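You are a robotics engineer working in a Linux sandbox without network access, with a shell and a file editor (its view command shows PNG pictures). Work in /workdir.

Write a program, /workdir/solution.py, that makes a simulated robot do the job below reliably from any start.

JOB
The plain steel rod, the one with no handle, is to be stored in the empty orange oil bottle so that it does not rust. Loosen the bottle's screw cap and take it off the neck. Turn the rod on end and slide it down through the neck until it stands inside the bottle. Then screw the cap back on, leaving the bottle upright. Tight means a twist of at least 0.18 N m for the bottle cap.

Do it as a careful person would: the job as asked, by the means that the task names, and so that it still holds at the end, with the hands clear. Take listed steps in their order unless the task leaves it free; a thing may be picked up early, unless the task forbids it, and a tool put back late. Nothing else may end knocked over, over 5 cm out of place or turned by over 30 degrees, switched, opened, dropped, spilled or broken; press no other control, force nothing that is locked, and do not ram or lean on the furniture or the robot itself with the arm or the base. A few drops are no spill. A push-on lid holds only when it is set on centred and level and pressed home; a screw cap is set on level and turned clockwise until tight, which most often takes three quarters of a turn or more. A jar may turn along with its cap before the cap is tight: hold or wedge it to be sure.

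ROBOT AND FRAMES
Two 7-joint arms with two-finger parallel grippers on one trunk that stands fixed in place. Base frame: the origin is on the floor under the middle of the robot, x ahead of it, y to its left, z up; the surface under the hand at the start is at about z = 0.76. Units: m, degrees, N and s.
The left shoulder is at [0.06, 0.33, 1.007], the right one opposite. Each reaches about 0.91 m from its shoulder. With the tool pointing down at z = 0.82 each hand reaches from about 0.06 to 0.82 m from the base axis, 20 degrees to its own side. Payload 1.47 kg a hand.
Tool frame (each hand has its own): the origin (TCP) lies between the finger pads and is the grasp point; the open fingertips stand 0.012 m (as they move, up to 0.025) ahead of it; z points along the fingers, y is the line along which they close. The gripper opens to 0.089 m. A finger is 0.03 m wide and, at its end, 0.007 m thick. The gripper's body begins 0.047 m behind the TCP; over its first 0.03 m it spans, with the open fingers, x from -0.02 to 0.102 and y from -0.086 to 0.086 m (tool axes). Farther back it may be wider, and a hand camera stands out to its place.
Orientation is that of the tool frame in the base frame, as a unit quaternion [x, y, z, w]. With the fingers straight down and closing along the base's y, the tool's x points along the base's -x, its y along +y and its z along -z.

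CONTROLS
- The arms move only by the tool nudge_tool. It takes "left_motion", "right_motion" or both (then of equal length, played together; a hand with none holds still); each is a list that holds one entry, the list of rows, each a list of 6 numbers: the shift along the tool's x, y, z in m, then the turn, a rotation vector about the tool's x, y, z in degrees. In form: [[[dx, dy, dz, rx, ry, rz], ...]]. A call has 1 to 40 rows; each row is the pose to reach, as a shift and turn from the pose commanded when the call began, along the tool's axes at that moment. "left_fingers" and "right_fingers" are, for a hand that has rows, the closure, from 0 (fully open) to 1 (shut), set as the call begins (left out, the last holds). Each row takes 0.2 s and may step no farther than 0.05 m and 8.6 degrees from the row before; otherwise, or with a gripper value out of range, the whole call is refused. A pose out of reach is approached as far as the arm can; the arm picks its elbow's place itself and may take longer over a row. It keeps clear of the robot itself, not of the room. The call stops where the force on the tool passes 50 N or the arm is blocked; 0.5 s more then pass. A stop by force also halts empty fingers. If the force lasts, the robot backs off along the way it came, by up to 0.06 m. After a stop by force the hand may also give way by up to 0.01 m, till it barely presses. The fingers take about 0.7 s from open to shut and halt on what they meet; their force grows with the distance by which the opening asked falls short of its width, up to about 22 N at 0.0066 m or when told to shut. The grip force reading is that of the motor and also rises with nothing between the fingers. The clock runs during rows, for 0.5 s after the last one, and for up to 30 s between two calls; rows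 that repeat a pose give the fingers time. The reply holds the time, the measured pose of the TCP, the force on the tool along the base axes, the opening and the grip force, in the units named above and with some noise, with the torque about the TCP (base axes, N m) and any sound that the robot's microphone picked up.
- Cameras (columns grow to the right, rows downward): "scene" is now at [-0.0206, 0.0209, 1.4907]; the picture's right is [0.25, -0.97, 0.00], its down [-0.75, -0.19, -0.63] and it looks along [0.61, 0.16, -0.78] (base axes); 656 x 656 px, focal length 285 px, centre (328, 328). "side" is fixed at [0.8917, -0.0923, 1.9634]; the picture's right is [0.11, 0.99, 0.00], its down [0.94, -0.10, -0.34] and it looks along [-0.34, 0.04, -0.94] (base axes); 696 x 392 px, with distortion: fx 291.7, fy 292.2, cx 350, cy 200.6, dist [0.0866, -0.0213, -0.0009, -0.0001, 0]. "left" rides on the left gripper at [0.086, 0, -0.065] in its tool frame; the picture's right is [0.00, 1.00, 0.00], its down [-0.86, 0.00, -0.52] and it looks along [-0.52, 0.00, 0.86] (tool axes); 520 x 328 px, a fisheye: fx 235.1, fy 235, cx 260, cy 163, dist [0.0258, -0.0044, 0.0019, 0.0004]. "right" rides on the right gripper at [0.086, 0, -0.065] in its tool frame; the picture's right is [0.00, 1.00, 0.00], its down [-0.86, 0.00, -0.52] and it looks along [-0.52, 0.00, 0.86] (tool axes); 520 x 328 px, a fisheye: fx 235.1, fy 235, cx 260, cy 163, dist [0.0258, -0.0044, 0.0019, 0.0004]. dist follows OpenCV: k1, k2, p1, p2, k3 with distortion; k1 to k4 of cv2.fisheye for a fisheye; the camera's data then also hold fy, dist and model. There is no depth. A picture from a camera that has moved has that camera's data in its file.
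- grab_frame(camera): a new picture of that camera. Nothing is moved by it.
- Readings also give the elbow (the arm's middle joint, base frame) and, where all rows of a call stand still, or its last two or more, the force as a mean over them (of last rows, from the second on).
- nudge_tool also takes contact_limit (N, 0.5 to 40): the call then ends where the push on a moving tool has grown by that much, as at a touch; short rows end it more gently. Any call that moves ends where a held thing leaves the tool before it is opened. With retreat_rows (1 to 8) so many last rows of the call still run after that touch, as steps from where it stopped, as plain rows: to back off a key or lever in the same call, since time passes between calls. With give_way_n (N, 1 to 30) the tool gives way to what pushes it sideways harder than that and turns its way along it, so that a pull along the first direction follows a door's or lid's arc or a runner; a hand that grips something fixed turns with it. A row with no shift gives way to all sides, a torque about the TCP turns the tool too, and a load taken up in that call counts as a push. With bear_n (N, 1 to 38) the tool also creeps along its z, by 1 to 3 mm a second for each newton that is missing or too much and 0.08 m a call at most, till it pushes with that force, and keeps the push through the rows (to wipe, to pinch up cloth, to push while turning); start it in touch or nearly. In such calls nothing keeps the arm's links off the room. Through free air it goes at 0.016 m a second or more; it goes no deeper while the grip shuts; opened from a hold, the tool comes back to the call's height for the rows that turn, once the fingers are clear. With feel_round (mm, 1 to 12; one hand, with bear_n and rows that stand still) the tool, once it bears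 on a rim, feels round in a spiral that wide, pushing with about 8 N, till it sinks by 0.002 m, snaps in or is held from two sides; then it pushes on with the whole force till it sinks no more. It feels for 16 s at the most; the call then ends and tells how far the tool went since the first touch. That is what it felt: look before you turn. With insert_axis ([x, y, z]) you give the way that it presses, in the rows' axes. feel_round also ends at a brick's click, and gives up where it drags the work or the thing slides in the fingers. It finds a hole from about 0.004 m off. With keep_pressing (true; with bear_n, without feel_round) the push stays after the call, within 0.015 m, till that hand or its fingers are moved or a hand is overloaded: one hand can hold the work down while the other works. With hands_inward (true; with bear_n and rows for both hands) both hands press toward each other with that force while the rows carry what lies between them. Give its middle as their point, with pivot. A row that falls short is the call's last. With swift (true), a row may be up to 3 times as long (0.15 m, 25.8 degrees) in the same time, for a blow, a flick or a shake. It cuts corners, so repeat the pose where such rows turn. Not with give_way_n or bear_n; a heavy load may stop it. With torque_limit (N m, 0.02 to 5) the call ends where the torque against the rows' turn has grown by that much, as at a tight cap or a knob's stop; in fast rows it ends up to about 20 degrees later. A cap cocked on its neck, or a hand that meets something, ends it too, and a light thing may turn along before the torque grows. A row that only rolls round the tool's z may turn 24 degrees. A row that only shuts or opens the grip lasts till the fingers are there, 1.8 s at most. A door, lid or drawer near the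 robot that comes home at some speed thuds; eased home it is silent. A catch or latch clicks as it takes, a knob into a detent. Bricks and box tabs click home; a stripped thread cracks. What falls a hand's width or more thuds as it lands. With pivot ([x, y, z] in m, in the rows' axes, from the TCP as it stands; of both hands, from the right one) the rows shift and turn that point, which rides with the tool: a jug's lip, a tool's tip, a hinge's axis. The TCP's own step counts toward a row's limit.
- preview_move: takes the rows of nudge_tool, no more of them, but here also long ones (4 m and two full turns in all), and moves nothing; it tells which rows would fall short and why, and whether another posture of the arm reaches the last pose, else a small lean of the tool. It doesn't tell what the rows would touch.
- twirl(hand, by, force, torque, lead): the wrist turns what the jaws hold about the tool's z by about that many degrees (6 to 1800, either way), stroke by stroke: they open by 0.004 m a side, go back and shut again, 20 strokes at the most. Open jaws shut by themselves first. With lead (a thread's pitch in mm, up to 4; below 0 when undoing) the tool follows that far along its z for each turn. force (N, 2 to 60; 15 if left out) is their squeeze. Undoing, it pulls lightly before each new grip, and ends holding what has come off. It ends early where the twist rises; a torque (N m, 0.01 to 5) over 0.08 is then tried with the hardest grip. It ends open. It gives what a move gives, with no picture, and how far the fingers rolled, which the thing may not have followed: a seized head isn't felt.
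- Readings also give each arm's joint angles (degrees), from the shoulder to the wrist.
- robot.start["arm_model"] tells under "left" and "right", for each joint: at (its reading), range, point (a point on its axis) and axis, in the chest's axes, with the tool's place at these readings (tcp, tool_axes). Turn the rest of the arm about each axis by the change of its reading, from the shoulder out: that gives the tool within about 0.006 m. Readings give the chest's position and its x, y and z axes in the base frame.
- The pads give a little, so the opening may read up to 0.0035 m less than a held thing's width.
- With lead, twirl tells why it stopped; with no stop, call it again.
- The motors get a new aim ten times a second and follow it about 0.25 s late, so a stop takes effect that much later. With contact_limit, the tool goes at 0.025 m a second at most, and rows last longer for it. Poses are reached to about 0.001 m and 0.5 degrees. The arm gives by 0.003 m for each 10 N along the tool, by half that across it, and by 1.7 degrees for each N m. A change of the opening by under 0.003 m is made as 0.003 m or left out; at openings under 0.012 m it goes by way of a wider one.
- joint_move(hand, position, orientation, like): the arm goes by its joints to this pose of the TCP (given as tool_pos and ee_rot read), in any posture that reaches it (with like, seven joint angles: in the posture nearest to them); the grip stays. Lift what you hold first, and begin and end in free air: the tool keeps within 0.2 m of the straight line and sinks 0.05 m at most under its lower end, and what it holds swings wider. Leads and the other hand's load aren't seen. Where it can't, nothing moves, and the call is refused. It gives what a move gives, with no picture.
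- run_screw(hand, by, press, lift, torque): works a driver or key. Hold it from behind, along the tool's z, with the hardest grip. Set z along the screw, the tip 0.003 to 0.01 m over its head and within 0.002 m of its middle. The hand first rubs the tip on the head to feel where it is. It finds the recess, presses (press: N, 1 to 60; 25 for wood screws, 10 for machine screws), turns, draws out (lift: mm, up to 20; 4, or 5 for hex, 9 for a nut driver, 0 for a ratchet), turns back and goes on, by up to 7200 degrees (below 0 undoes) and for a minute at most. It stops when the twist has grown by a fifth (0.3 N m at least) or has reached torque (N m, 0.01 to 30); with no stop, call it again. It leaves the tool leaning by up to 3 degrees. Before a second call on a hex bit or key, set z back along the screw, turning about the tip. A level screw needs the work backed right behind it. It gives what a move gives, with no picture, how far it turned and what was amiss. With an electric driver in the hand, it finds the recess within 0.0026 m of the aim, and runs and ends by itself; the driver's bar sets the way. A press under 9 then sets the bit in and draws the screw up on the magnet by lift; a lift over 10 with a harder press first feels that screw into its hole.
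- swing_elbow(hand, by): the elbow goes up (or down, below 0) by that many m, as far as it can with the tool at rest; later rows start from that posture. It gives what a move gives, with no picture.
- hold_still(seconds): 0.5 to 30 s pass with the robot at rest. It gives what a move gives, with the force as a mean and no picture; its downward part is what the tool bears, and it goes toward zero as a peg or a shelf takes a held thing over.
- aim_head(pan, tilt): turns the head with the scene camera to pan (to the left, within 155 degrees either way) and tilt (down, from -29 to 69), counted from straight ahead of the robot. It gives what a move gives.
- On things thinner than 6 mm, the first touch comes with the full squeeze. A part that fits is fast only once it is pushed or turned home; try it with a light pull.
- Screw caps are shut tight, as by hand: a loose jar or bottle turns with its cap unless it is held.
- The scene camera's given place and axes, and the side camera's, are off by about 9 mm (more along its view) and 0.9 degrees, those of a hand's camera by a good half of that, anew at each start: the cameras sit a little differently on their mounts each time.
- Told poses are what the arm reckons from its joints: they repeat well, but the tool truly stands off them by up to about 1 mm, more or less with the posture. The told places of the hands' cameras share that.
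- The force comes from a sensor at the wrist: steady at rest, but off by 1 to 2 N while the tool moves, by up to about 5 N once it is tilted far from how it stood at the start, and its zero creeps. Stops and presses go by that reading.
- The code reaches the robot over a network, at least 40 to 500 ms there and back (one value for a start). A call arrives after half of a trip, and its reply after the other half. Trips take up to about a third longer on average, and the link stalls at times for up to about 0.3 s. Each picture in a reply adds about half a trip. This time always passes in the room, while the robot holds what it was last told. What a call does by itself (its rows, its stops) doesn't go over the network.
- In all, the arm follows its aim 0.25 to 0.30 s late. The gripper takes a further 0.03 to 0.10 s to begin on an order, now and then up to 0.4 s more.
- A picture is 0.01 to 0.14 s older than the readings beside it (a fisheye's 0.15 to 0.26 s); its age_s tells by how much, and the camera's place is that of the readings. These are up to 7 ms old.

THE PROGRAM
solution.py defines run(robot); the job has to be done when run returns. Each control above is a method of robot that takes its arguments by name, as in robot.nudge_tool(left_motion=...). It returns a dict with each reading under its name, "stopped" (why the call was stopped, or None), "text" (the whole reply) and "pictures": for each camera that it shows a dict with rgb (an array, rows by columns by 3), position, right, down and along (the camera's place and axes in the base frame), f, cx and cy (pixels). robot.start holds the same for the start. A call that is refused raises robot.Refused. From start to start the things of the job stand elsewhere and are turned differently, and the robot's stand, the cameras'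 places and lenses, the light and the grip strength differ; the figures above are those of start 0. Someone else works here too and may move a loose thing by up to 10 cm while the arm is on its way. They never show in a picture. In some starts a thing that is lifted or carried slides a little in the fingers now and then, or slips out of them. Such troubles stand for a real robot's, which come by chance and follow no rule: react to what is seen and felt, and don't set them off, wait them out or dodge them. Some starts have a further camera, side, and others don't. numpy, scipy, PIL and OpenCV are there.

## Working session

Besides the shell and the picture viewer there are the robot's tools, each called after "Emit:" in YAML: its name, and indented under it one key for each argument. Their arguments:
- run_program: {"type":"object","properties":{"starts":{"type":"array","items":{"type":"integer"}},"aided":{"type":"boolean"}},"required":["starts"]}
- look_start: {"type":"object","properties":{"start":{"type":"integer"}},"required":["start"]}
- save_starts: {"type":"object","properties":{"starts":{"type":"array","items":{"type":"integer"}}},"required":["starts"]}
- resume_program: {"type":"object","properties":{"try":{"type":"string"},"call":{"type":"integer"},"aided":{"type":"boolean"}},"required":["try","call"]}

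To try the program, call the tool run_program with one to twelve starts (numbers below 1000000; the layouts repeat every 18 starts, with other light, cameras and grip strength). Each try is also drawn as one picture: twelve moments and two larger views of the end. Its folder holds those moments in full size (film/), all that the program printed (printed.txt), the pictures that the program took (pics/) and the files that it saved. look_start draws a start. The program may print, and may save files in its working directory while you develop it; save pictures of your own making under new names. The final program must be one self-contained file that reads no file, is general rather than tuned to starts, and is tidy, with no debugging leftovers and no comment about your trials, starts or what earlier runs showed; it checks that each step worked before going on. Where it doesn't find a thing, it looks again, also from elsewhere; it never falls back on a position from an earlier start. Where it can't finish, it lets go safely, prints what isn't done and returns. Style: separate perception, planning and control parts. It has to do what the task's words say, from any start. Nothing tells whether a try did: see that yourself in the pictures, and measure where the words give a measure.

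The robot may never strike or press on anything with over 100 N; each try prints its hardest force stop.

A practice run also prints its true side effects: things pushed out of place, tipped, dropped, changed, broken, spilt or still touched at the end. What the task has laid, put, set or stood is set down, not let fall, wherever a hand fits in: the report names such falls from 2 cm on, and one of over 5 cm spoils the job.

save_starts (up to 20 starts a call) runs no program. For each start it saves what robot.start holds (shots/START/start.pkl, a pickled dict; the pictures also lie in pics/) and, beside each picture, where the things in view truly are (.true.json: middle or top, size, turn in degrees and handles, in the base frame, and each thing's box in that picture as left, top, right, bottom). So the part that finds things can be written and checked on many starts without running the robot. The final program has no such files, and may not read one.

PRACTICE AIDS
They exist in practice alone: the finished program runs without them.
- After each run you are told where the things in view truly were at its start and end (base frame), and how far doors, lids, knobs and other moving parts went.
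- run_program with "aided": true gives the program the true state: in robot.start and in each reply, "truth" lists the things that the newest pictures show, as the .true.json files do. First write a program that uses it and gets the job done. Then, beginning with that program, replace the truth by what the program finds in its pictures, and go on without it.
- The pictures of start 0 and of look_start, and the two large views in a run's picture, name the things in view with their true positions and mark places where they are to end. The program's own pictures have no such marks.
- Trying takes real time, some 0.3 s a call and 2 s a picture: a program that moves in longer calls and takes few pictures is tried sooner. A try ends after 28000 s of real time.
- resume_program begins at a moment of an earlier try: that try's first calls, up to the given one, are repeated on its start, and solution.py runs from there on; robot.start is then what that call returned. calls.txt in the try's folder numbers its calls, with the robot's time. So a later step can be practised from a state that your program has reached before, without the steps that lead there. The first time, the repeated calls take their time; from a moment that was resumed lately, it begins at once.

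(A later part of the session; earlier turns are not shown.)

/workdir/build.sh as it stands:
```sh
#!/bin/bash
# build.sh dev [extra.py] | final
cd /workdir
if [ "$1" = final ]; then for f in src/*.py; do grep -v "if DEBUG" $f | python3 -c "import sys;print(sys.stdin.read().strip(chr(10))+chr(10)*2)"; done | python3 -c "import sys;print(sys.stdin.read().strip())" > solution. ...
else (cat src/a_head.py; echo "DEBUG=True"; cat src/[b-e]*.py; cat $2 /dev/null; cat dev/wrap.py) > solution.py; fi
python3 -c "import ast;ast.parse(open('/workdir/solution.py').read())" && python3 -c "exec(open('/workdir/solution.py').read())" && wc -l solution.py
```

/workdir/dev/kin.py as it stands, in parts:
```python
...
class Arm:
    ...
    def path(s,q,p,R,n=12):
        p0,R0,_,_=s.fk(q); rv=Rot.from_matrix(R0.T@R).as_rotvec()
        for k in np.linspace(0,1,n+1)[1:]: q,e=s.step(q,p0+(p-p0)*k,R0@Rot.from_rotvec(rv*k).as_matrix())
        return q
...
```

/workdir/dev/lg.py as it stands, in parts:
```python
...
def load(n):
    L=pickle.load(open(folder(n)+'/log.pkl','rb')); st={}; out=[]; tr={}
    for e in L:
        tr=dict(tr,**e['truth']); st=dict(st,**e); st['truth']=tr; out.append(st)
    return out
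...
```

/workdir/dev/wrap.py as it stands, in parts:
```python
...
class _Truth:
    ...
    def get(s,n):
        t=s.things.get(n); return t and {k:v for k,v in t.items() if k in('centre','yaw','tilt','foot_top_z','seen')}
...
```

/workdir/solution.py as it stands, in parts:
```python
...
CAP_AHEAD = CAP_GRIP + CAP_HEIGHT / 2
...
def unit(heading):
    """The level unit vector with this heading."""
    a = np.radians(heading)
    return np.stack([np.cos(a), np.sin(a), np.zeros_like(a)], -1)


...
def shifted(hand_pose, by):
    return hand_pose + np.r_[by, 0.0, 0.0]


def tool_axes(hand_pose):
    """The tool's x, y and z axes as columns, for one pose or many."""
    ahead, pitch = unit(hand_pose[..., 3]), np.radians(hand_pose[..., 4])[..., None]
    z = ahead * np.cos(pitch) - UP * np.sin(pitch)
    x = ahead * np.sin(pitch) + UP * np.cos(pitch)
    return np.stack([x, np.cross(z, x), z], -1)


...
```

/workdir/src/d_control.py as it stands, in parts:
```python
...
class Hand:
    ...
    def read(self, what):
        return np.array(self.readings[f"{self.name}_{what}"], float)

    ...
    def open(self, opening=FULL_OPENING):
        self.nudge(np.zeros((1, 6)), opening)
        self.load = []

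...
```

```bash
cd /workdir && cat src/a_head.py src/d_control.py src/d_scout.py
```

```text
"""Store the plain steel rod in the orange oil bottle.

The left hand works from above: it turns the bottle to where it can be held, takes the cap off and screws it
back on. The right hand works level: it holds the bottle, and it turns the rod on end and lowers it in.

A hand's pose is written (x, y, z, heading, pitch) in m and degrees, with the line of its fingers level:
pitch 90 is straight down with the camera toward the heading, pitch 0 is level with the camera on top.
"""
from contextlib import suppress
from dataclasses import dataclass, replace
from itertools import combinations

import cv2
import numpy as np
from numpy.lib.stride_tricks import sliding_window_view
from scipy import ndimage
from scipy.optimize import least_squares
from scipy.spatial.transform import Rotation

UP = np.array([0.0, 0.0, 1.0])

# The robot and the bench (m).
TABLE = 0.76
FULL_OPENING = 0.0887
FINGER_HALF_WIDTH = 0.015
FINGERTIP = 0.025           # ahead of the TCP, with the fingers nearly shut
HEAD_PIVOT = np.array([-0.1, 0.0, 1.53])
HOME_POSTURE = (75, -45, -50, 120, -35, 95, -80)    # degrees, roughly
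WORK_AREA = np.array([0.38, 0.0, TABLE])

# The things of the job (m); heights count from the table.
BODY_HALF = (0.062, 0.0375)
BODY_HEIGHT = 0.145
NECK_FOOT = 0.1896
RIM_HEIGHT = 0.2108
NECK_RADIUS = 0.0139
MOUTH_RADIUS = 0.0114
CAP_RADIUS = 0.0175
CAP_HEIGHT = 0.0196
CAP_TOP = 0.214
CAP_SEAT = 0.0038           # the middle of the cap under the rim, where its thread begins
ROD_LENGTH = 0.173
ROD_RADIUS = 0.0045

# How they are held (m).
HOLD_HEIGHT = 0.125         # of the right hand on the bottle
HOLD_SHORT = 0.037          # its TCP stays this far short of the bottle's axis
CAP_GRIP = 0.007            # the left TCP over the cap's top
CAP_AHEAD = CAP_GRIP + CAP_HEIGHT / 2
CAP_HOVER = 0.06            # from so far over its seat, the hand's camera sees past the held cap to the mouth
ROD_BITE = 0.02             # how much of the rod's end lies between the fingers
ROD_AHEAD = 0.021           # where the held rod crosses the tool's z
ROD_HANG = FINGER_HALF_WIDTH + ROD_LENGTH - ROD_BITE
BODY_WIDTHS = (0.068, 0.079)
NECK_WIDTHS = (0.023, 0.038)
CAP_WIDTHS = (0.031, 0.038)
ROD_WIDTHS = (0.004, 0.013)


class Failure(Exception):
    """A step that could not be done."""


class NoWay(Failure):
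    """A place that a hand can't get to."""


class NotFound(Failure):
    """A thing that a search of the whole bench did not find."""


def unit(heading):
    """The level unit vector with this heading."""
    a = np.radians(heading)
    return np.stack([np.cos(a), np.sin(a), np.zeros_like(a)], -1)


def heading_of(vector):
    return float(np.degrees(np.arctan2(vector[1], vector[0])))


def wrap(angle, period=360.0):
    return (angle + period / 2) % period - period / 2


def about_up(heading):
    return Rotation.from_euler("z", heading, degrees=True).as_matrix()


def turn_up_to(direction):
    """The least turn that takes the z axis to this direction."""
    return Rotation.align_vectors([direction], [UP])[0].as_matrix()


def pose(position, heading, pitch=90.0):
    return np.array([*position, heading, pitch], float)


def on_table(point):
    return np.array([point[0], point[1], TABLE])


def shifted(hand_pose, by):
    return hand_pose + np.r_[by, 0.0, 0.0]


def tool_axes(hand_pose):
    """The tool's x, y and z axes as columns, for one pose or many."""
    ahead, pitch = unit(hand_pose[..., 3]), np.radians(hand_pose[..., 4])[..., None]
    z = ahead * np.cos(pitch) - UP * np.sin(pitch)
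    x = ahead * np.sin(pitch) + UP * np.cos(pitch)
    return np.stack([x, np.cross(z, x), z], -1)


@dataclass
class Bottle:
    foot: np.ndarray    # the middle of its base
    heading: float      # of its long side

    def distance(self, points):
        """The level distance of points from its body."""
        local = np.abs((points - self.foot) @ about_up(self.heading))[..., :2] - BODY_HALF
        return np.linalg.norm(np.maximum(local, 0), axis=-1)

    def is_near(self, other, shift, turn):
        """Whether the other stands within this shift and turn of this one."""
        return np.linalg.norm(other.foot - self.foot) <= shift and abs(wrap(other.heading - self.heading, 180)) <= turn


@dataclass
class Cap:
    middle: np.ndarray
    top: np.ndarray     # the outward normal of its closed end


@dataclass
class Rod:
    ends: np.ndarray    # of its axis, the thick one first

    @property
    def points(self):
        return np.linspace(*self.ends, 9)

    def is_near(self, other, along, across):
        """Whether the other's ends lie within these distances of this one's, whichever way round."""
        turn = about_up(heading_of(self.ends[0] - self.ends[1]))
        offsets = [np.abs((ends - self.ends) @ turn)[:, :2] for ends in (other.ends, other.ends[::-1])]
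        return any((offset < [along, across]).all() for offset in offsets)


# ----------------------------------------------------------------------------------------------------------------
# Control: the robot
# ----------------------------------------------------------------------------------------------------------------

class Hand:
    """One arm with its gripper. All hands share one dict of the robot's newest readings."""

    def __init__(self, robot, readings, name):
        self.robot, self.readings, self.name = robot, readings, name
        self.arm = Arm(robot.start, name)
        self.mount = np.zeros(6)            # how its camera sits off the told place
        self.load = []                      # spheres that cover what it holds

    def read(self, what):
        return np.array(self.readings[f"{self.name}_{what}"], float)

    @property
    def position(self):
        return self.read("tool_pos")

    @property
    def axes(self):
        return Rotation.from_quat(self.read("ee_rot")).as_matrix()

    @property
    def pose(self):
        x, y, z = self.axes.T
        return pose(self.position, heading_of([-y[1], y[0]]), np.degrees(np.arctan2(-z[2], x[2])))

    @property
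    def joints(self):
        return np.radians(self.read("joint angles"))

    @property
    def opening(self):
        return float(self.read("width"))

    def call(self, control, **arguments):
        reply = getattr(self.robot, control)(**arguments)
        self.readings.update(reply)
        return reply

    def nudge(self, rows, opening=None, **options):
        options[f"{self.name}_motion"] = [np.asarray(rows, float).tolist()]
        if opening is not None:
            options[f"{self.name}_fingers"] = float(np.clip(1 - opening / FULL_OPENING, 0, 1))
        return self.call("nudge_tool", **options)

    def rows_to(self, poses):
        position, axes = self.position, self.axes
        turns = Rotation.from_matrix(axes.T @ tool_axes(poses)).as_rotvec(degrees=True)
        return np.hstack([(poses[:, :3] - position) @ axes, turns])

    def glide(self, waypoints, step=0.035, **options):
        """Go along the waypoints, at most step a row, easing in and out. Gives why it was stopped, or None."""
        waypoints = np.array(waypoints, float)
        waypoints[:, 3] += 360 * np.round((self.pose[3] - waypoints[0, 3]) / 360)
        waypoints = np.vstack([self.pose, waypoints])
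        run = np.r_[0, np.cumsum(leg_lengths(waypoints) + 1e-9)]
        calls = int(np.ceil(run[-1] / min(0.8, 24 * step)))
        for begin, end in zip(*[np.linspace(0, run[-1], calls + 1)[k:] for k in (0, 1)]):
            count = int(np.ceil(1.5 * (end - begin) / step))
            share = np.linspace(0, 1, count + 1)[1:]
            at = np.r_[begin + (end - begin) * share ** 2 * (3 - 2 * share), end]
            poses = np.column_stack([np.interp(at, run, column) for column in waypoints.T])
            stopped = self.nudge(self.rows_to(poses), **options)["stopped"]
            if stopped:
                return stopped
        return None

    def move(self, *waypoints, step=0.035):
        """Go along the waypoints through free air, and make sure of having arrived."""
        stopped = self.glide(waypoints, step)
        off = np.linalg.norm(self.position - waypoints[-1][:3])
        if not stopped and 0.001 < off < 0.02:
            stopped = self.glide(waypoints[-1:], step)
            off = np.linalg.norm(self.position - waypoints[-1][:3])
        if stopped and "left the tool" in stopped:
            raise Failure(f"what the {self.name} hand held has slipped out")
        if stopped or off > 0.004:
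            raise Failure(f"the {self.name} hand did not get where it was sent ({stopped or 'out of reach'})")

    def feel(self, goal, force=4.0, step=0.003):
        """Go slowly toward the goal. True where a touch ended the move."""
        return self.glide([goal], step, contact_limit=force) is not None

    def open(self, opening=FULL_OPENING):
        self.nudge(np.zeros((1, 6)), opening)
        self.load = []

    def shut(self):
        self.nudge(np.zeros((2, 6)), 0.0)

    def holds(self, widths):
        return widths[0] < self.opening < widths[1] and self.read("grip_force") > 8

    def look(self):
        self.call("hold_still", seconds=0.5)
        return View(self.call("grab_frame", camera=self.name)["pictures"][self.name], self.mount)


@dataclass
class World:
    """What is known of the things."""
    bench: Bench = None
    bottle: Bottle = None
    capped: bool = True
    cap_spot: np.ndarray = None     # where the loose cap was last known
    rod: Rod = None                 # as it was last seen lying
    rod_spot: np.ndarray = None     # where it was last known
    rod_inside: bool = False

    def loose_points(self):
        """Points on those of the job's things that lie loose on the bench."""
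        cap, rod = [] if self.capped else [self.cap_spot], [] if self.rod_inside else self.rod.points
        return np.reshape([*cap, *rod], (-1, 3))


class Body:
    """Both arms and the head, and their moves through free air."""

    def __init__(self, robot, world):
        self.robot, self.world = robot, world
        readings = dict(robot.start)
        self.left, self.right = self.hands = [Hand(robot, readings, name) for name in ("left", "right")]

    def other(self, hand):
        return self.right if hand is self.left else self.left

    def scene(self, hand):
        other = self.other(hand)
        centres, radii = other.arm.spheres(other.joints[None], other.opening, other.load)
        other_arm = [capsule(centre, centre, radius) for centre, radius in zip(centres[0], radii)]
        return Scene(hand.arm, hand.joints, hand.pose, hand.opening, hand.load,
                     trunk_capsules([hand.arm, other.arm]), other_arm, self.world.bottle, self.world.bench)

    def travel(self, hand, paths, at_work=None, ways_to=any_ways):
        """Go to the start of one of the paths, from which the arm can go on along it. Gives that path."""
        route = plan_route(self.scene(hand), paths, at_work, ways_to)
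        if route is None:
            raise NoWay(f"the {hand.name} hand has no free way")
        hand.move(*route.waypoints, step=0.022 if hand.load else 0.035)
        return paths[route.path]

    def home(self, hand):
        """The hand's resting pose, on its own side and away from the bottle."""
        side = hand.arm.side
        aside = max(0.42, side * self.world.bottle.foot[1] + 0.24) if self.world.bottle else 0.42
        return pose([0.38, side * aside, TABLE + 0.33], 180 + side * 80)

    def go_home(self, hand):
        """Go to the resting pose, and take a roomy posture there."""
        home = self.home(hand)
        try:
            self.travel(hand, [[pose(home[:3], heading)] for heading in (home[3], hand.pose[3])])
        except NoWay:
            self.travel(hand, [[pose(home[:3], heading, pitch)] for heading in HEADINGS[::2] for pitch in (0, 45, 90)])
        like = hand.arm.solve(np.radians(HOME_POSTURE), home)
        if np.abs(like - hand.joints).max() > 0.2:
            with suppress(self.robot.Refused):
                hand.call("joint_move", hand=hand.name, position=home[:3].tolist(), like=np.degrees(like).tolist(),
                          orientation=Rotation.from_matrix(tool_axes(home)).as_quat().tolist())

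    def make_way(self, hand):
        """Get the other hand out of this one's way."""
        other = self.other(hand)
        if np.linalg.norm(other.position - self.home(other)[:3]) > 0.1:
            self.go_home(other)

    def clear_hands(self):
        """Send both hands home; one that is hemmed in by the other goes last."""
        try:
            self.go_home(self.right)
        except NoWay:
            self.go_home(self.left)
            self.go_home(self.right)
        else:
            self.go_home(self.left)

    def look_from(self, hand, poses):
        """The hand's view from one of these poses, or None where it can get to none of them."""
        try:
            self.travel(hand, [[one] for one in poses])
        except NoWay:
            return None
        return hand.look()

    def look_down(self, hand, point):
        return self.look_from(hand, [pose(point, heading) for heading in (hand.pose[3], *HEADINGS[::2])])

    def aim_head(self, point):
        direction = point - HEAD_PIVOT
        self.robot.aim_head(pan=heading_of(direction),
                            tilt=float(np.degrees(np.arctan2(-direction[2], np.hypot(*direction[:2])))))

    def head_picture(self):
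        return self.robot.grab_frame(camera="scene")["pictures"]["scene"]

# ----------------------------------------------------------------------------------------------------------------
# Control: taking the cameras to the things
# ----------------------------------------------------------------------------------------------------------------

# Poses from which a hand's camera is calibrated: shift (ahead, outward, up) and outward turn from home, and pitch.
CALIBRATION_POSES = ((-0.02, 0.0, -0.03, 0, 90), (-0.02, 0.0, -0.19, 0, 90), (0.02, -0.06, -0.03, -70, 110),
                     (0.02, -0.04, -0.01, 90, 70), (-0.02, -0.06, 0.0, 20, 65))
SEARCH_SPOTS = [on_table([x, y]) for x in (0.34, 0.5) for y in (-0.42, -0.2, 0.02, 0.24, 0.46)]


def spots_round(point):
    """Where to look for a thing that was last known at this point: there first, then ever farther off."""
    ring = [point + unit(heading) * 0.14 for heading in (90.0, 270.0, 0.0)]
    return [point, *ring, *sorted(SEARCH_SPOTS, key=lambda spot: np.linalg.norm(spot - point))]


class Scout:
    """Looks for the things, measures them, and keeps the world up to date."""

    def __init__(self, body, world):
        self.body, self.world = body, world
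        self.left, self.right = body.hands

    def survey(self):
        """Find the bottle, calibrate the hands' cameras, and map the bench."""
        self.body.clear_hands()
        self.search_bottle()
        views = self.calibrate_camera(self.left) + self.calibrate_camera(self.right) + [self.search_rod()]
        self.world.bench = Bench(views + [self.measure_bottle()], self.world.bottle)

    def calibrate_camera(self, hand):
        """Set the mount of the hand's camera. Gives the views taken for it."""
        home, side = self.body.home(hand), hand.arm.side
        for shift in ([0.0, 0.0, 0.0], [0.02, -0.05 * side, 0.0]):
            poses = [pose(home[:3] + shift + [ahead, side * outward, up], home[3] + side * turn, pitch)
                     for ahead, outward, up, turn, pitch in CALIBRATION_POSES]
            pictures = [view.picture for view in (self.body.look_from(hand, [one]) for one in poses) if view]
            mount = calibrate(pictures) if len(pictures) > 2 else None
            if mount is not None:
                hand.mount = mount
                break
        return [View(picture, hand.mount) for picture in pictures]

    def bottle_views(self):
        for aside in (0.0, 0.25, -0.25):
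            self.body.aim_head(WORK_AREA + [0.0, aside, 0.1])
            yield View(self.body.head_picture())
        for hand in self.body.hands:
            side = hand.arm.side
            yield self.body.look_from(hand, [pose([0.36, 0.2 * side, TABLE + 0.36], 180 - 60 * side)])

    def search_bottle(self):
        """Find the bottle roughly, wherever it stands."""
        for view in self.bottle_views():
            bottle = view and find_bottle(view, WORK_AREA, (0.25, 0.45), self.world.capped)
            if bottle:
                self.world.bottle = bottle
                return
        raise NotFound("the bottle is not seen standing on the bench")

    def measure_bottle(self):
        """Measure the bottle from straight above it. Gives that view."""
        world = self.world
        self.body.make_way(self.left)
        for height in (0.09, 0.09, 0.13, 0.09, 0.13):
            view = self.body.look_down(self.left, world.bottle.foot + UP * (CAP_TOP + height))
            seen = view and refind_bottle(view, world.bottle, world.capped)
            if seen is None:
                self.body.clear_hands()
                self.search_bottle()
                continue
            off, world.bottle = np.linalg.norm(seen.foot - world.bottle.foot), seen
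            if off < 0.03:
                return view
        raise Failure("the bottle can't be made out from above")

    def confirm_bottle(self, view):
        """Make sure from this view that the bottle still stands where it did."""
        known = self.world.bottle
        seen = refind_bottle(view, known, self.world.capped)
        self.world.bottle = seen or known
        if seen is None or not known.is_near(seen, 0.008, 6):
            raise Failure("the bottle is not where it stood")

    def watch_neck(self):
        """Fix the head on the open bottle's neck. Gives its view, aligned on the bottle, with both hands away."""
        self.measure_bottle()
        self.body.clear_hands()
        self.body.aim_head(self.world.bottle.foot + UP * RIM_HEIGHT)
        picture = self.body.head_picture()
        mount = align(picture, self.world.bottle)
        if mount is None:
            raise Failure("the head doesn't see the bottle where the hand did")
        return View(picture, mount)

    def search_rod(self):
        """Find the lying rod, wherever it is. Gives the view that shows it."""
        world = self.world
        for spot in spots_round(world.rod_spot):
            hand = self.left if spot[1] > 0.15 else self.right
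            self.body.make_way(hand)
            view = self.body.look_from(hand, [pose(spot + UP * 0.29, heading) for heading in (150, 180, 210)])
            rod = view and find_rod(view, spot, 0.22)
            if rod:
                world.rod, world.rod_spot = rod, on_table(rod.ends.mean(0))
                return view
        raise NotFound("the rod is not seen on the bench")

    def search_cap(self):
        """Find the loose cap roughly, wherever it is."""
        world = self.world
        for spot in spots_round(world.cap_spot):
            view = self.body.look_down(self.left, spot + UP * 0.27)
            cap = view and find_cap(view, spot, 0.35, world.bottle)
            if cap:
                return cap
        raise NotFound("the cap is not seen on the bench")

    def measure_cap(self):
        """The loose cap and how it lies, seen from nearby: if it lies on its side, along its axis."""
        cap = Cap(self.world.cap_spot + UP * CAP_HEIGHT / 2, UP)
        for _ in range(5):
            self.world.cap_spot = on_table(cap.middle)
            on_side = abs(cap.top[2]) < 0.5
            headings = heading_of(cap.top) + np.array([0, 180]) if on_side else HEADINGS
            for height in (0.1, 0.24):
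                poses = [backed(pose(cap.middle, heading, 105 if on_side else 90), height) for heading in headings]
                view = self.body.look_from(self.left, poses)
                seen = view and find_cap(view, self.world.cap_spot, 0.15, self.world.bottle)
                if seen:
                    break
            if seen and np.linalg.norm(seen.middle - cap.middle) < 0.02 and abs(seen.top @ cap.top) > 0.9:
                return seen
            cap = seen or self.search_cap()
        raise Failure("the cap can't be made out")
```

```bash
cd /workdir && for s in 219 224 225; do echo == $s; awk '/seat_cap/{p=1} p{print} /tighten_cap/{if(p) exit}' runs/029_start$s/log.txt | cut -c1-200; done; grep -n -A14 "def seat_search" src/c_plan.py src/c_reach.py
```

```text
== 219
[734] #346 seat_cap
[734]      #346 plan_route: margin 0.58 len 0.41 [[0.38, 0.32, 0.83, -119.9, 90.21], [0.38, 0.32, 1.04, -119.9, 90.21], [0.44, 0.13, 1.04, -150.0, 90.0], [0.44, 0.13, 1.04, -150.0, 90.0]] | 
[743]      #350 refind_bottle: at [0.44  0.128] h86 err [ 0.9 -1.3] -1.3 | again 0.71 
[743]      #350 fit_held_cap: Cap(middle=([-0.0004,  0.    ,  0.0196]), top=([ 0.0009,  0.    , -1.    ])) | held 0.77 
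[743]      #350 find_mouth: err [-0.  -1.3] | rim 1.00 dr 0.03 hollow 0.33 
[747]      feel left True short by [-0.1 -0.7  6.3] [0.2 0.1 0.1]
[751]      feel left True short by [-0.4 -0.3  6.3] [ 0.  -0.1 -0.3]
[755]      feel left True short by [0.5 0.1 6.3] [-0.1 -0.3 -0.1]
[759]      feel left True short by [ 0.1 -0.3  6.3] [ 0.1 -0.2 -0.1]
[763]      feel left True short by [ 0.1 -0.1  6.3] [ 0.1 -0.2  0.1]
[767]      feel left True short by [ 0.5 -0.3  6.3] [-0.1 -0.4 -0.2]
[772]      feel left False short by [ 0.1 -0.   0.4] [-0.2 -0.2 -0.3]
[772] #364 release_top
[774] #366 tighten_cap
== 224
[613] #241 seat_cap
[613]      #241 plan_route: margin 0.56 len 0.38 [[0.36, 0.1, 0.83, 60.41, 89.93], [0.36, 0.1, 1.04, 60.41, 89.93], [0.29, -0.05, 1.04, 30.0, 90.0], [0.29, -0.05, 1.04, 30.0, 90.0]] | 
[622]      #245 refind_bottle: at [ 0.286 -0.047] h-39 err [0.2 0.8] -0.2 | again 0.84 
[622]      #245 fit_held_cap: Cap(middle=([-0.0016,  0.    ,  0.0168]), top=([ 0.0082,  0.    , -1.    ])) | held 1.00 
[622]      #245 find_mouth: err [0.6 0.8] | rim 0.98 dr 0.07 hollow 0.38 
[628]      feel left True short by [0.3 0.1 5.1] [0.3 0.  0.4]
[633]      feel left True short by [-0.  -0.5  5. ] [ 0.1 -0.1  0.5]
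[638]      feel left True short by [0.3 0.1 4.9] [ 0.1 -0.2  0.6]
[643]      feel left True short by [0.8 0.1 4.9] [0.  0.  0.8]
[647]      feel left True short by [-0.2 -0.1  4.9] [-0.1  0.   0.6]
[652]      feel left True short by [0.2 0.2 5.1] [0.2 0.1 0.6]
[657]      feel left True short by [ 0.4 -0.4  5.1] [0.2 0.1 0.4]
[662]      feel left True short by [-0.4 -0.7  4.9] [ 0.2 -0.2  0.3]
[666]      feel left True short by [0.3 0.2 4.8] [0.2 0.1 0.4]
[671]      feel left True short by [-0.1  0.4  5.2] [0.2 0.  0.3]
[676]      feel left True short by [ 0.6 -0.4  5. ] [ 0.2 -0.3  0.7]
[683]      feel left False short by [ 0.3 -0.7  0.2] [ 0.4 -0.2  0.1]
[683] #270 release_top
[688] #273 tighten_cap
== 225
[501] #227 seat_cap
[501]      #227 plan_route: margin 0.58 len 0.42 [[0.38, 0.42, 0.83, -149.73, 90.33], [0.38, 0.42, 1.04, -149.73, 90.33], [0.32, 0.22, 1.04, -180.0, 90.0], [0.32, 0.22, 1.04, -180.0, 90.0]] | 
[509]      #230 refind_bottle: at [0.318 0.224] h-72 err [-1.5  1.6] 1.2 | again 0.89 
[509]      #230 fit_held_cap: Cap(middle=([-0.0013,  0.    ,  0.0168]), top=([-0.0044,  0.    , -1.    ])) | held 0.67 
[509]      #230 find_mouth: err [-1.2  1.8] | rim 0.94 dr -0.05 hollow 0.34 
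[514]      feel left True short by [ 0.4 -0.3  5.1] [0.  1.1 0.4]
[518]      feel left True short by [0.6 0.4 5. ] [-0.1  0.7  0.3]
[522]      feel left True short by [-0.4  0.1  5.1] [0.1 0.8 0.5]
[526]      feel left True short by [ 0.1 -0.4  5.2] [-0.1  0.8  0.6]
[530]      feel left True short by [ 0.8 -0.   5. ] [0.2 0.8 0.5]
[534]      feel left True short by [-0.4 -0.1  5. ] [0.1 0.7 0.5]
[538]      feel left True short by [ 0.5 -0.   5.1] [0.2 0.7 0.5]
[543]      feel left True short by [0.1 0.3 5. ] [0.1 0.4 0.3]
[547]      feel left True short by [ 0.3 -0.4  4.9] [0.1 0.6 0.8]
[552]      feel left False short by [-0.1 -0.  -0.6] [0.4 0.7 0.2]
[552] #251 release_top
[554] #253 tighten_cap
src/c_reach.py:85:def seat_search(seated):
src/c_reach.py-86-    """Poses at which to try the cap on the neck: as aimed, and then ever farther off."""
src/c_reach.py-87-    steps = [(0, 0), (-1, 0), (1, 0), (0, -1), (0, 1), (-1, -1), (-1, 1), (1, -1), (1, 1), (-2, 0), (2, 0), (-3, 0)]
src/c_reach.py-88-    return [shifted(seated, tool_axes(seated)[:, :2] @ step * 0.0013) for step in steps]
src/c_reach.py-89-
src/c_reach.py-90-
src/c_reach.py-91-def cap_moves(cap, away):
src/c_reach.py-92-    """Ways to get the loose cap nearer to upright, best first: paths to it, pitch and headings to set it down.
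src/c_reach.py-93-
src/c_reach.py-94-    A quarter turn of the hand's pitch takes a cap from upside down onto its side, and from its side upright. Left on
src/c_reach.py-95-    its side, it must not point at the bottle (away is the heading from that), for the hand leans that way to take it.
src/c_reach.py-96-    """
src/c_reach.py-97-    def grips(headings, pitch):
src/c_reach.py-98-        return [[backed(cap_grip(cap.middle, heading, pitch), back) for back in (0.05, 0.0)] for heading in headings]
src/c_reach.py-99-
```

```bash
cd /workdir && cat dev/t_seat.py; python3 dev/t_seat.py 21; grep -n -A32 "def fit_held_cap" src/b2_outline.py
```

```text
import sys,re,glob,pickle
import numpy as np
from scipy.spatial.transform import Rotation
np.set_printoptions(precision=1,suppress=True,linewidth=200)
for f in sorted(glob.glob('/workdir/runs/0*/log.pkl')):
    d=f.split('/')[-2]
    if int(d[:3])<int(sys.argv[1]): continue
    L=pickle.load(open(f,'rb'))
    for i,e in enumerate(L):
        if e['tag']=='seat_cap' and L[i-2]['tag']=='confirm_bottle' or False: pass
    pics=[i for i,e in enumerate(L) if e['tag']=='seat_cap' and e['call']=='grab_frame']
    for p in pics:
        seq=[]
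        for i in range(p+1,len(L)):
            if L[i]['tag']!='seat_cap': break
            seq.append(i)
        if len(seq)<2: continue
        st=[i for i in seq if L[i].get('stopped')]
        if not st: continue
        e=L[st[0]]; pre=L[st[0]-1]; ax=Rotation.from_quat(e['left_ee_rot']).as_matrix()
        def off(e):
            c,b=e['truth'].get('bottle cap'),e['truth'].get('oil bottle')
            return c and b and (1000*(np.array(c['centre'])-b['centre'])@ax)[:2]
        rod=[L[i]['truth'].get('steel rod',{}).get('centre',[0,0,0])[2] for i in (st[0],seq[-1],seq[-1]+1)]
        spiral=len(st)>1
        print(d[1:3]+'_'+d.split('start')[1],'SPIRAL %.0fs'%(L[st[-1]]['t']-e['t']) if spiral else 'direct','off',off(pre),off(e),'tilt',e['truth'].get('bottle cap',{}).get('tilt'),'moved',(1000*(np.array(L[seq[-1]]['left_tool_pos'])-e['left_tool_pos'])@ax),'rod',rod, 'hd %.0f'%np.degrees(np.arctan2(ax[1,0],ax[0,0])))
21_108 SPIRAL 4s off [1.6 0.5] [ 1.1 -0.4] tilt 2 moved [-0.6  0.6 13.6] rod [0.85, 0.85, 0.85] hd -120
21_110 SPIRAL 5s off [1.2 0.3] [ 1.6 -0.5] tilt 0 moved [-0.9  0.2 13.3] rod [0.85, 0.85, 0.85] hd -150
21_111 direct off [ 1.4 -0.6] [ 1.4 -0.6] tilt 0 moved [0. 0. 0.] rod [0.851, 0.851, 0.85] hd -150
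21_112 SPIRAL 6s off [0.7 0. ] [ 0.7 -1. ] tilt 0 moved [-1.6 -0.1 12.7] rod [0.85, 0.851, 0.851] hd -90
21_115 direct off [-0.8  0.8] [-0.8  0.8] tilt 0 moved [-0.5  2.  12.6] rod [0.85, 0.85, 0.85] hd -60
21_133 direct off [-0.2 -0. ] [-0.2 -0. ] tilt 0 moved [0. 0. 0.] rod [0.85, 0.85, 0.85] hd -180
22_112 SPIRAL 6s off [ 1.7 -1. ] [ 1.7 -1. ] tilt 0 moved [-2.5 -0.3 13.2] rod [0.851, 0.85, 0.85] hd -90
22_117 SPIRAL 4s off [2. 1.] [1.5 0.2] tilt 0 moved [-1.3 -0.5 13.3] rod [0.851, 0.851, 0.851] hd -120
23_113 SPIRAL 5s off [ 1.6 -0.2] [ 1.6 -0.3] tilt 0 moved [-1.7  0.6 13.2] rod [0.851, 0.851, 0.851] hd -120
23_114 SPIRAL 5s off [1.2 0.3] [ 2.5 -0. ] tilt 0 moved [-1.6  0.2 13.1] rod [0.85, 0.832, 0.832] hd 30
23_130 SPIRAL 6s off [ 1.9 -0.5] [ 1.8 -0.5] tilt 0 moved [-2.1 -0.6 13.2] rod [0.85, 0.85, 0.85] hd -90
23_15 direct off [-0.3 -0.2] [ 0.6 -0.2] tilt 0 moved [0. 0. 0.] rod [0.85, 0.85, 0.85] hd 0
29_219 SPIRAL 19s off [ 2.4 -1.3] [ 2.9 -2.2] tilt 0 moved [-1.8  1.8  5.9] rod [0.85, 0.85, 0.85] hd -150
29_224 SPIRAL 48s off [3.1 0.6] [ 3.6 -0.2] tilt 0 moved [-4.3  0.7  4.9] rod [0.85, 0.85, 0.85] hd 30
29_225 SPIRAL 33s off [2.2 1.2] [2.2 1.2] tilt 0 moved [-2.1  0.3  5.7] rod [0.851, 0.851, 0.851] hd -180
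210:def fit_held_cap(view, tcp, axes):
211-    """The cap that sits upright between the fingers, in the tool's frame, or None."""
212-    def place(p):
213-        return axes @ turn_up_to([np.sin(p[2]), 0, -np.cos(p[2])]), tcp + axes @ [p[0], 0, p[1]]
214-
215-    pads = [tcp + np.array([[x, y * side, z] for x in (-0.016, 0.016) for y in (0.0165, 0.03) for z in (-0.03, 0.026)])
216-            @ axes.T for side in (-1, 1)]
217-    hidden = silhouette(view, [contour(view, pad) for pad in pads], 2)
218-    fits = [fit_outline(view, [CAP], place, [0.0, ahead, 0.0], [0.005, 0.003, 0.015], (16, 8, 4, 2), hidden)
219-            for ahead in (CAP_AHEAD, CAP_AHEAD - 0.008, CAP_AHEAD - 0.016, CAP_AHEAD + 0.006)]
220-    (x, z, tilt), share = next((fit for fit in fits if fit[1] > 0.7), max(fits, key=lambda fit: fit[1]))
221-    if DEBUG: print('held %.2f' % share, end=' ')
222-    if abs(z - CAP_AHEAD) < 0.0025:     # it has not slid, and the grip tells its depth better than its outline does
223-        camera = (view.position - tcp) @ axes
224-        x, z = x + (x - camera[0]) * (CAP_AHEAD - z) / (z - camera[2]), CAP_AHEAD
225-    x -= np.clip(x, -0.002, 0.002) / 2  # it was gripped in the middle, so a small offset is half put down to noise
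226-    return Cap(np.array([x, 0, z]), np.array([np.sin(tilt), 0, -np.cos(tilt)])) if share > 0.4 else None
227-
228-
229-def cap_height(view, bottle):
230-    """How high the top of the cap on the neck stands over the table, from a view level with it, or None."""
231-    body = silhouette(view, [contour(view, BODY @ about_up(bottle.heading).T + bottle.foot)], 3)
232-    middle, share = fit_outline(view, [CAP], lambda p: (np.eye(3), p), bottle.foot + UP * (CAP_TOP - CAP_HEIGHT / 2),
233-                                [0.002, 0.002, 0.01], (12, 6, 3, 2), body)
234-    if DEBUG: print('on neck %.2f' % share, end=' ')
235-    return middle[2] + CAP_HEIGHT / 2 - TABLE if share > 0.4 else None
```

```bash
cd /workdir && cat > dev/t_seat2.py <<'E'
import sys,re,glob,pickle
import numpy as np
from scipy.spatial.transform import Rotation
np.set_printoptions(precision=1,suppress=True,linewidth=200)
R=[]
for f in sorted(glob.glob('/workdir/runs/0*/log.pkl')):
    d=f.split('/')[-2]
    if int(d[:3])<int(sys.argv[1]) or 24<=int(d[:3])<=28: continue
    L=pickle.load(open(f,'rb'))
    txt=open(f.replace('.pkl','.txt')).read()
    held=re.findall(r'fit_held_cap: Cap\(middle=\(\[\s*(\S+?)\s*,\s*\S+\s*,\s*(\S+?)\s*\].*?held (\S+).*?\n.*?find_mouth: err \[\s*(\S+)\s+(\S+?)\s*\]',txt)
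    pics=[i for i,e in enumerate(L) if e['tag']=='seat_cap' and e['call']=='grab_frame']
    if not held or not pics: continue
    p=pics[-1]; h=np.array(held[-1],float)
    e=L[p-1]; ax=Rotation.from_quat(e['left_ee_rot']).as_matrix()
    offs=[];land=None
    for i in range(p-3,p+3):
        if 'left_tool_pos' in L[i] and L[i].get('truth',{}).get('bottle cap') and not L[i].get('stopped'):
            a=Rotation.from_quat(L[i]['left_ee_rot']).as_matrix()
            o=1000*(np.array(L[i]['truth']['bottle cap']['centre'])-L[i]['left_tool_pos'])@a
            if abs(o[2]-17)<6: offs.append(o)
    e1=L[p+1]
    land=1000*(np.array(e1['truth']['bottle cap']['centre'])-e1['truth']['oil bottle']['centre'])@ax
    o=np.mean(offs,0)
    m=np.r_[h[3:],0]@ax
    R.append([o[0],o[1],1000*h[0],m[0],m[1],land[0],land[1]])
    print(d,'true in tool',o,'est x %.1f z %.1f share %.2f'%(1000*h[0],1000*h[1],h[2]),'mouth err',m[:2],'land',land[:2],'hd %.0f'%np.degrees(np.arctan2(ax[1,0],ax[0,0])))
R=np.array(R);print('true x,y est mouth x,y land x,y');print(R.mean(0),R.std(0)); print('ignoring est', (R[:,0]+R[:,3]).mean(),(R[:,0]+R[:,3]).std(),'with',(R[:,0]+R[:,3]-R[:,2]).mean(),(R[:,0]+R[:,3]-R[:,2]).std(), np.corrcoef(R[:,0]+R[:,3],R[:,2])[0,1])
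E
python3 dev/t_seat2.py 21
```

```text
021_start108 true in tool [ 0.8 -0.1 17.2] est x -0.3 z 18.1 share 1.00 mouth err [0. 0.] land [1.  0.5] hd -120
021_start110 true in tool [ 0.2 -0.1 17.2] est x -0.6 z 17.9 share 0.64 mouth err [0.2 0.6] land [1.2 0.3] hd -150
021_start111 true in tool [ 1.  -0.2 17.4] est x 0.2 z 18.1 share 0.64 mouth err [0.4 0. ] land [1.1 0.6] hd -150
021_start112 true in tool [-0.  -0.  17.2] est x -1.7 z 18.3 share 0.87 mouth err [-0.2 -0.1] land [1.9 0.2] hd -90
021_start115 true in tool [-0.2 -0.1 17. ] est x 0.1 z 16.5 share 0.76 mouth err [-0.   0.7] land [0.  0.8] hd -60
021_start133 true in tool [ 0.3 -0.3 16.7] est x -0.7 z 16.7 share 0.90 mouth err [-0.4  0.7] land [-0.2  0.2] hd -180
022_start112 true in tool [ 0.4 -0.4 17.3] est x -1.7 z 19.2 share 0.85 mouth err [-0.5 -0.2] land [ 1.8 -1.2] hd -90
022_start114 true in tool [ 0.9 -0.1 13.4] est x -0.1 z 12.6 share 0.96 mouth err [0.2 0.8] land [1.2 0.3] hd -150
022_start116 true in tool [ 0.6 -0.2 15.1] est x -0.2 z 16.5 share 0.87 mouth err [0.  0.4] land [1.5 0.1] hd 60
022_start117 true in tool [ 0.8 -0.3 17.3] est x -0.6 z 18.6 share 0.96 mouth err [0.1 1. ] land [1.9 0.7] hd -120
023_start113 true in tool [ 0.7 -0.2 17.3] est x -0.3 z 18.0 share 1.00 mouth err [ 0.8 -0.4] land [ 2.2 -1.3] hd -120
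023_start114 true in tool [ 0.5  0.3 16.6] est x -0.2 z 17.3 share 0.98 mouth err [ 0.4 -0.2] land [ 0.8 -0. ] hd 30
023_start130 true in tool [-0.7 -0.3 12.2] est x -1.4 z 13.7 share 1.00 mouth err [0.2 0.3] land [ 0.8 -0.5] hd -90
023_start133 true in tool [ 1.3 -0.5 18.1] est x -0.2 z 18.2 share 0.81 mouth err [-0.9  1. ] land [0.9 0.5] hd -150
023_start15 true in tool [ 0.8 -0.1 16.9] est x 1.3 z 16.9 share 0.79 mouth err [-0.3  0.4] land [-1.2  0.3] hd -0
023_start17 true in tool [ 0.7 -0.7 16.9] est x 0.0 z 17.0 share 0.85 mouth err [-0.2  0.6] land [ 0.2 -0.1] hd -60
029_start216 true in tool [ 0.2 -0.3 17.1] est x -0.1 z 16.8 share 0.63 mouth err [-0.4  0.1] land [-0.5 -0.8] hd 120
029_start218 true in tool [ 0.2  0.1 17. ] est x 0.1 z 16.8 share 0.70 mouth err [-0.2  0.9] land [-1.   0.7] hd -150
029_start219 true in tool [ 1.4  0.2 17.7] est x -0.4 z 19.6 share 0.77 mouth err [ 0.7 -1.1] land [ 2.3 -0.9] hd -150
029_start220 true in tool [ 0.2 -0.1 16.9] est x -0.2 z 16.8 share 0.74 mouth err [0.1 0.5] land [ 0.2 -0.1] hd -60
029_start221 true in tool [ 1.3 -0.9 17.1] est x 0.5 z 16.8 share 1.00 mouth err [-0.2  0.3] land [ 0.6 -1.1] hd -150
029_start222 true in tool [ 0.4  0.7 17.1] est x 0.2 z 16.8 share 0.75 mouth err [-0.1 -0.8] land [ 0.5 -0.5] hd 0
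029_start224 true in tool [ 1.3  0.  13. ] est x -1.6 z 16.8 share 1.00 mouth err [ 0.9 -0.4] land [3.  0.9] hd 30
029_start225 true in tool [ 0.  -1.  13.9] est x -1.3 z 16.8 share 0.67 mouth err [1.2 1.8] land [2.2 1.2] hd -180
true x,y est mouth x,y land x,y
[ 0.5 -0.2 -0.4  0.1  0.3  0.9  0. ] [0.5 0.4 0.7 0.5 0.6 1.1 0.7]
ignoring est 0.6156825570788238 0.7101866605116955 with 0.999015890412157 0.9773779711416202 0.058003326149582535
```

```bash
cd /workdir && cat > /tmp/a.py <<'E'
import sys,re,glob,pickle
import numpy as np
from scipy.spatial.transform import Rotation
np.set_printoptions(precision=1,suppress=True,linewidth=200)
for d in ['029_start224','029_start225','023_start130','022_start114']:
    L=pickle.load(open(f'runs/{d}/log.pkl','rb'))
    p=[i for i,e in enumerate(L) if e['tag']=='seat_cap' and e['call']=='grab_frame'][-1]
    print(d)
    for i in range(p-9,p+2):
        e=L[i]
        if 'left_tool_pos' in e and e.get('truth',{}).get('bottle cap'):
            a=Rotation.from_quat(e['left_ee_rot']).as_matrix()
            print(' ',i,e['tag'],e['call'],1000*np.array(e['left_tool_pos']),1000*(np.array(e['truth']['bottle cap']['centre'])-e['left_tool_pos'])@a,e['truth']['bottle cap']['tilt'])
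E
python3 /tmp/a.py; grep -n -A42 "^def find_cap" src/b2_outline.py
```

```text
029_start224
  236 take_cap hold_still [360.6 101.9 837. ] [-1.2  0.2 67. ] 0
  238 take_cap nudge_tool [359.3 100.2 821.8] [ 0.9  0.4 51.8] 0
  239 take_cap nudge_tool [359.9  99.9 786.6] [ 1.  -0.6 16.6] 0
  240 take_cap nudge_tool [360.   99.8 786.9] [ 1.6  0.2 16.9] 0
  241 take_cap nudge_tool [360.4  99.7 826.8] [ 1.4 -0.  16.8] 1
  242 seat_cap nudge_tool [ 284.7  -46.9 1042. ] [ 1.6 -0.2 13. ] 0
  243 seat_cap nudge_tool [ 285.8  -47.5 1040.8] [ 1.3  0.1 12.8] 0
  244 seat_cap hold_still [ 285.8  -47.6 1040.8] [ 1.3  0.1 12.8] 0
  246 seat_cap nudge_tool [ 288.2  -46.3 1002.4] [ 0.8  0.1 13.4] 0
029_start225
  221 take_cap nudge_tool [380.3 414.7 836.9] [-0.8 -2.4 66.9] 0
  222 take_cap hold_still [380.3 414.8 837. ] [-0.7 -2.4 67. ] 0
  224 take_cap nudge_tool [382.2 414.7 821.9] [ 0.9 -1.4 51.9] 0
  225 take_cap nudge_tool [381.6 414.9 787.7] [ 0.6 -1.9 17.7] 0
  226 take_cap nudge_tool [380.9 415.3 787.3] [ 0.7 -1.1 16.3] 0
  227 take_cap nudge_tool [381.4 415.4 826.7] [ 0.3 -1.5 16.7] 0
  228 seat_cap nudge_tool [ 319.2  222.2 1041. ] [ 0.2 -1.2 13. ] 1
  229 seat_cap hold_still [ 319.2  222.3 1041. ] [ 0.2 -0.3 13. ] 1
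  231 seat_cap nudge_tool [ 316.5  223.8 1003.1] [-0.5 -0.8 13.1] 1
023_start130
  160 take_cap hold_still [380.6 130.9 837.1] [-1.1 -0.1 67.1] 0
  162 take_cap nudge_tool [380.  131.6 821.9] [-0.3 -0.3 51.9] 0
  163 take_cap nudge_tool [380.2 131.1 787.4] [-0.9 -0.3 17.4] 0
  164 take_cap nudge_tool [380.3 131.  786.5] [-1.  -0.3 16.5] 0
  165 take_cap nudge_tool [380.1 131.3 826.7] [-0.7 -0.3 16.7] 0
  166 seat_cap nudge_tool [ 346.6  -46.5 1041.2] [-0.5 -0.3 12.2] 0
  167 seat_cap nudge_tool [ 347.7  -45.3 1041.2] [-1.3 -0.2 12.2] 0
  168 seat_cap hold_still [ 347.7  -45.3 1041.2] [-0.3 -0.2 12.2] 0
  170 seat_cap nudge_tool [ 348.9  -48.8 1000.3] [-0.9 -0.2 12.3] 1
022_start114
  332 take_cap nudge_tool [419.4 154.9 837.2] [ 0.6 -0.7 67.2] 0
  333 take_cap hold_still [419.3 154.9 837.1] [ 0.6 -0.8 67.1] 0
  335 take_cap nudge_tool [419.3 155.3 822. ] [ 0.9 -1.3 52. ] 0
  336 take_cap nudge_tool [419.8 155.1 787.3] [ 0.9 -0.7 17.3] 0
  337 take_cap nudge_tool [419.9 155.2 786.4] [ 1.5  0.2 16.4] 0
  338 take_cap nudge_tool [419.8 154.6 826.8] [ 0.9  0.4 16.8] 0
  339 seat_cap nudge_tool [ 472.6  -31.3 1041.6] [ 0.8 -0.3 12.6] 0
  340 seat_cap hold_still [ 472.6  -31.2 1041.6] [ 0.9 -0.4 12.6] 0
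  342 seat_cap nudge_tool [473.6 -32.5 999.4] [ 0.8 -0.1 12.4] 0
195:def find_cap(view, middle, radius, bottle):
196-    """The loose cap on the bench within the radius of the middle, or None."""
197-    hidden = behind_bottle(view, bottle, False, 3)
198-    blobs = ndimage.binary_opening(ndimage.binary_closing(orange(view) > 0.5, iterations=2) & (hidden < 0.5))
199-    _, _, stats, centres = cv2.connectedComponentsWithStats(blobs.astype(np.uint8))
200-    fits = []
201-    for area, centre in zip(stats[1:, cv2.CC_STAT_AREA], centres[1:]):
202-        spot = view.on_level(centre, middle[2] + 0.013) - UP * 0.013
203-        whole = np.pi * (view.focal[0] * 0.018 / np.linalg.norm(spot - view.position)) ** 2
204-        if view.rays(centre)[2] < -0.3 and np.linalg.norm(spot - middle) < radius and 0.3 < area / whole < 1.8:
205-            fits.append(fit_loose_cap(view, spot, hidden))
206-    cap, share = max(fits, key=lambda fit: fit[1], default=(None, 0.0))
207-    return cap if share > 0.7 else None
208-
209-
210-def fit_held_cap(view, tcp, axes):
211-    """The cap that sits upright between the fingers, in the tool's frame, or None."""
212-    def place(p):
213-        return axes @ turn_up_to([np.sin(p[2]), 0, -np.cos(p[2])]), tcp + axes @ [p[0], 0, p[1]]
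214-
215-    pads = [tcp + np.array([[x, y * side, z] for x in (-0.016, 0.016) for y in (0.0165, 0.03) for z in (-0.03, 0.026)])
216-            @ axes.T for side in (-1, 1)]
217-    hidden = silhouette(view, [contour(view, pad) for pad in pads], 2)
218-    fits = [fit_outline(view, [CAP], place, [0.0, ahead, 0.0], [0.005, 0.003, 0.015], (16, 8, 4, 2), hidden)
219-            for ahead in (CAP_AHEAD, CAP_AHEAD - 0.008, CAP_AHEAD - 0.016, CAP_AHEAD + 0.006)]
220-    (x, z, tilt), share = next((fit for fit in fits if fit[1] > 0.7), max(fits, key=lambda fit: fit[1]))
221-    if DEBUG: print('held %.2f' % share, end=' ')
222-    if abs(z - CAP_AHEAD) < 0.0025:     # it has not slid, and the grip tells its depth better than its outline does
223-        camera = (view.position - tcp) @ axes
224-        x, z = x + (x - camera[0]) * (CAP_AHEAD - z) / (z - camera[2]), CAP_AHEAD
225-    x -= np.clip(x, -0.002, 0.002) / 2  # it was gripped in the middle, so a small offset is half put down to noise
226-    return Cap(np.array([x, 0, z]), np.array([np.sin(tilt), 0, -np.cos(tilt)])) if share > 0.4 else None
227-
228-
229-def cap_height(view, bottle):
230-    """How high the top of the cap on the neck stands over the table, from a view level with it, or None."""
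231-    body = silhouette(view, [contour(view, BODY @ about_up(bottle.heading).T + bottle.foot)], 3)
232-    middle, share = fit_outline(view, [CAP], lambda p: (np.eye(3), p), bottle.foot + UP * (CAP_TOP - CAP_HEIGHT / 2),
233-                                [0.002, 0.002, 0.01], (12, 6, 3, 2), body)
234-    if DEBUG: print('on neck %.2f' % share, end=' ')
235-    return middle[2] + CAP_HEIGHT / 2 - TABLE if share > 0.4 else None
```

```bash
cd /workdir && cat > /tmp/e.py <<'E'
import sys; sys.path.insert(0,'dev'); from sub import sub
sub('b2_outline.py','''    if abs(z - CAP_AHEAD) < 0.0025:     # it has not slid, and the grip tells its depth better than its outline does
        camera = (view.position - tcp) @ axes
        x, z = x + (x - camera[0]) * (CAP_AHEAD - z) / (z - camera[2]), CAP_AHEAD
    x -= np.clip(x, -0.002, 0.002) / 2  # it was gripped in the middle, so a small offset is half put down to noise
''','''    if abs(x) < 0.003:      # it was gripped in the middle, which tells its range better than its outline does
        camera = (view.position - tcp) @ axes
        x, z = 0.0, z - x * (z - camera[2]) / (x - camera[0])
''')
sub('c_reach.py','''    steps = [(0, 0), (-1, 0), (1, 0), (0, -1), (0, 1), (-1, -1), (-1, 1), (1, -1), (1, 1), (-2, 0), (2, 0), (-3, 0)]
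    return [shifted(seated, tool_axes(seated)[:, :2] @ step * 0.0013) for step in steps]
''','''    return [seated] + [shifted(seated, -0.0014 * ring * unit(seated[3] + turn))
                       for ring in (1, 2, 3) for turn in sorted(np.arange(-180, 180, 60 / ring), key=abs)]
''')
E
python3 /tmp/e.py && ./build.sh final && awk 'length>120' solution.py | wc -l; grep -n -i "debug\|truth\|open(\"\|pickle\|start [0-9]" solution.py
```

```text
1778 solution.py
0
```

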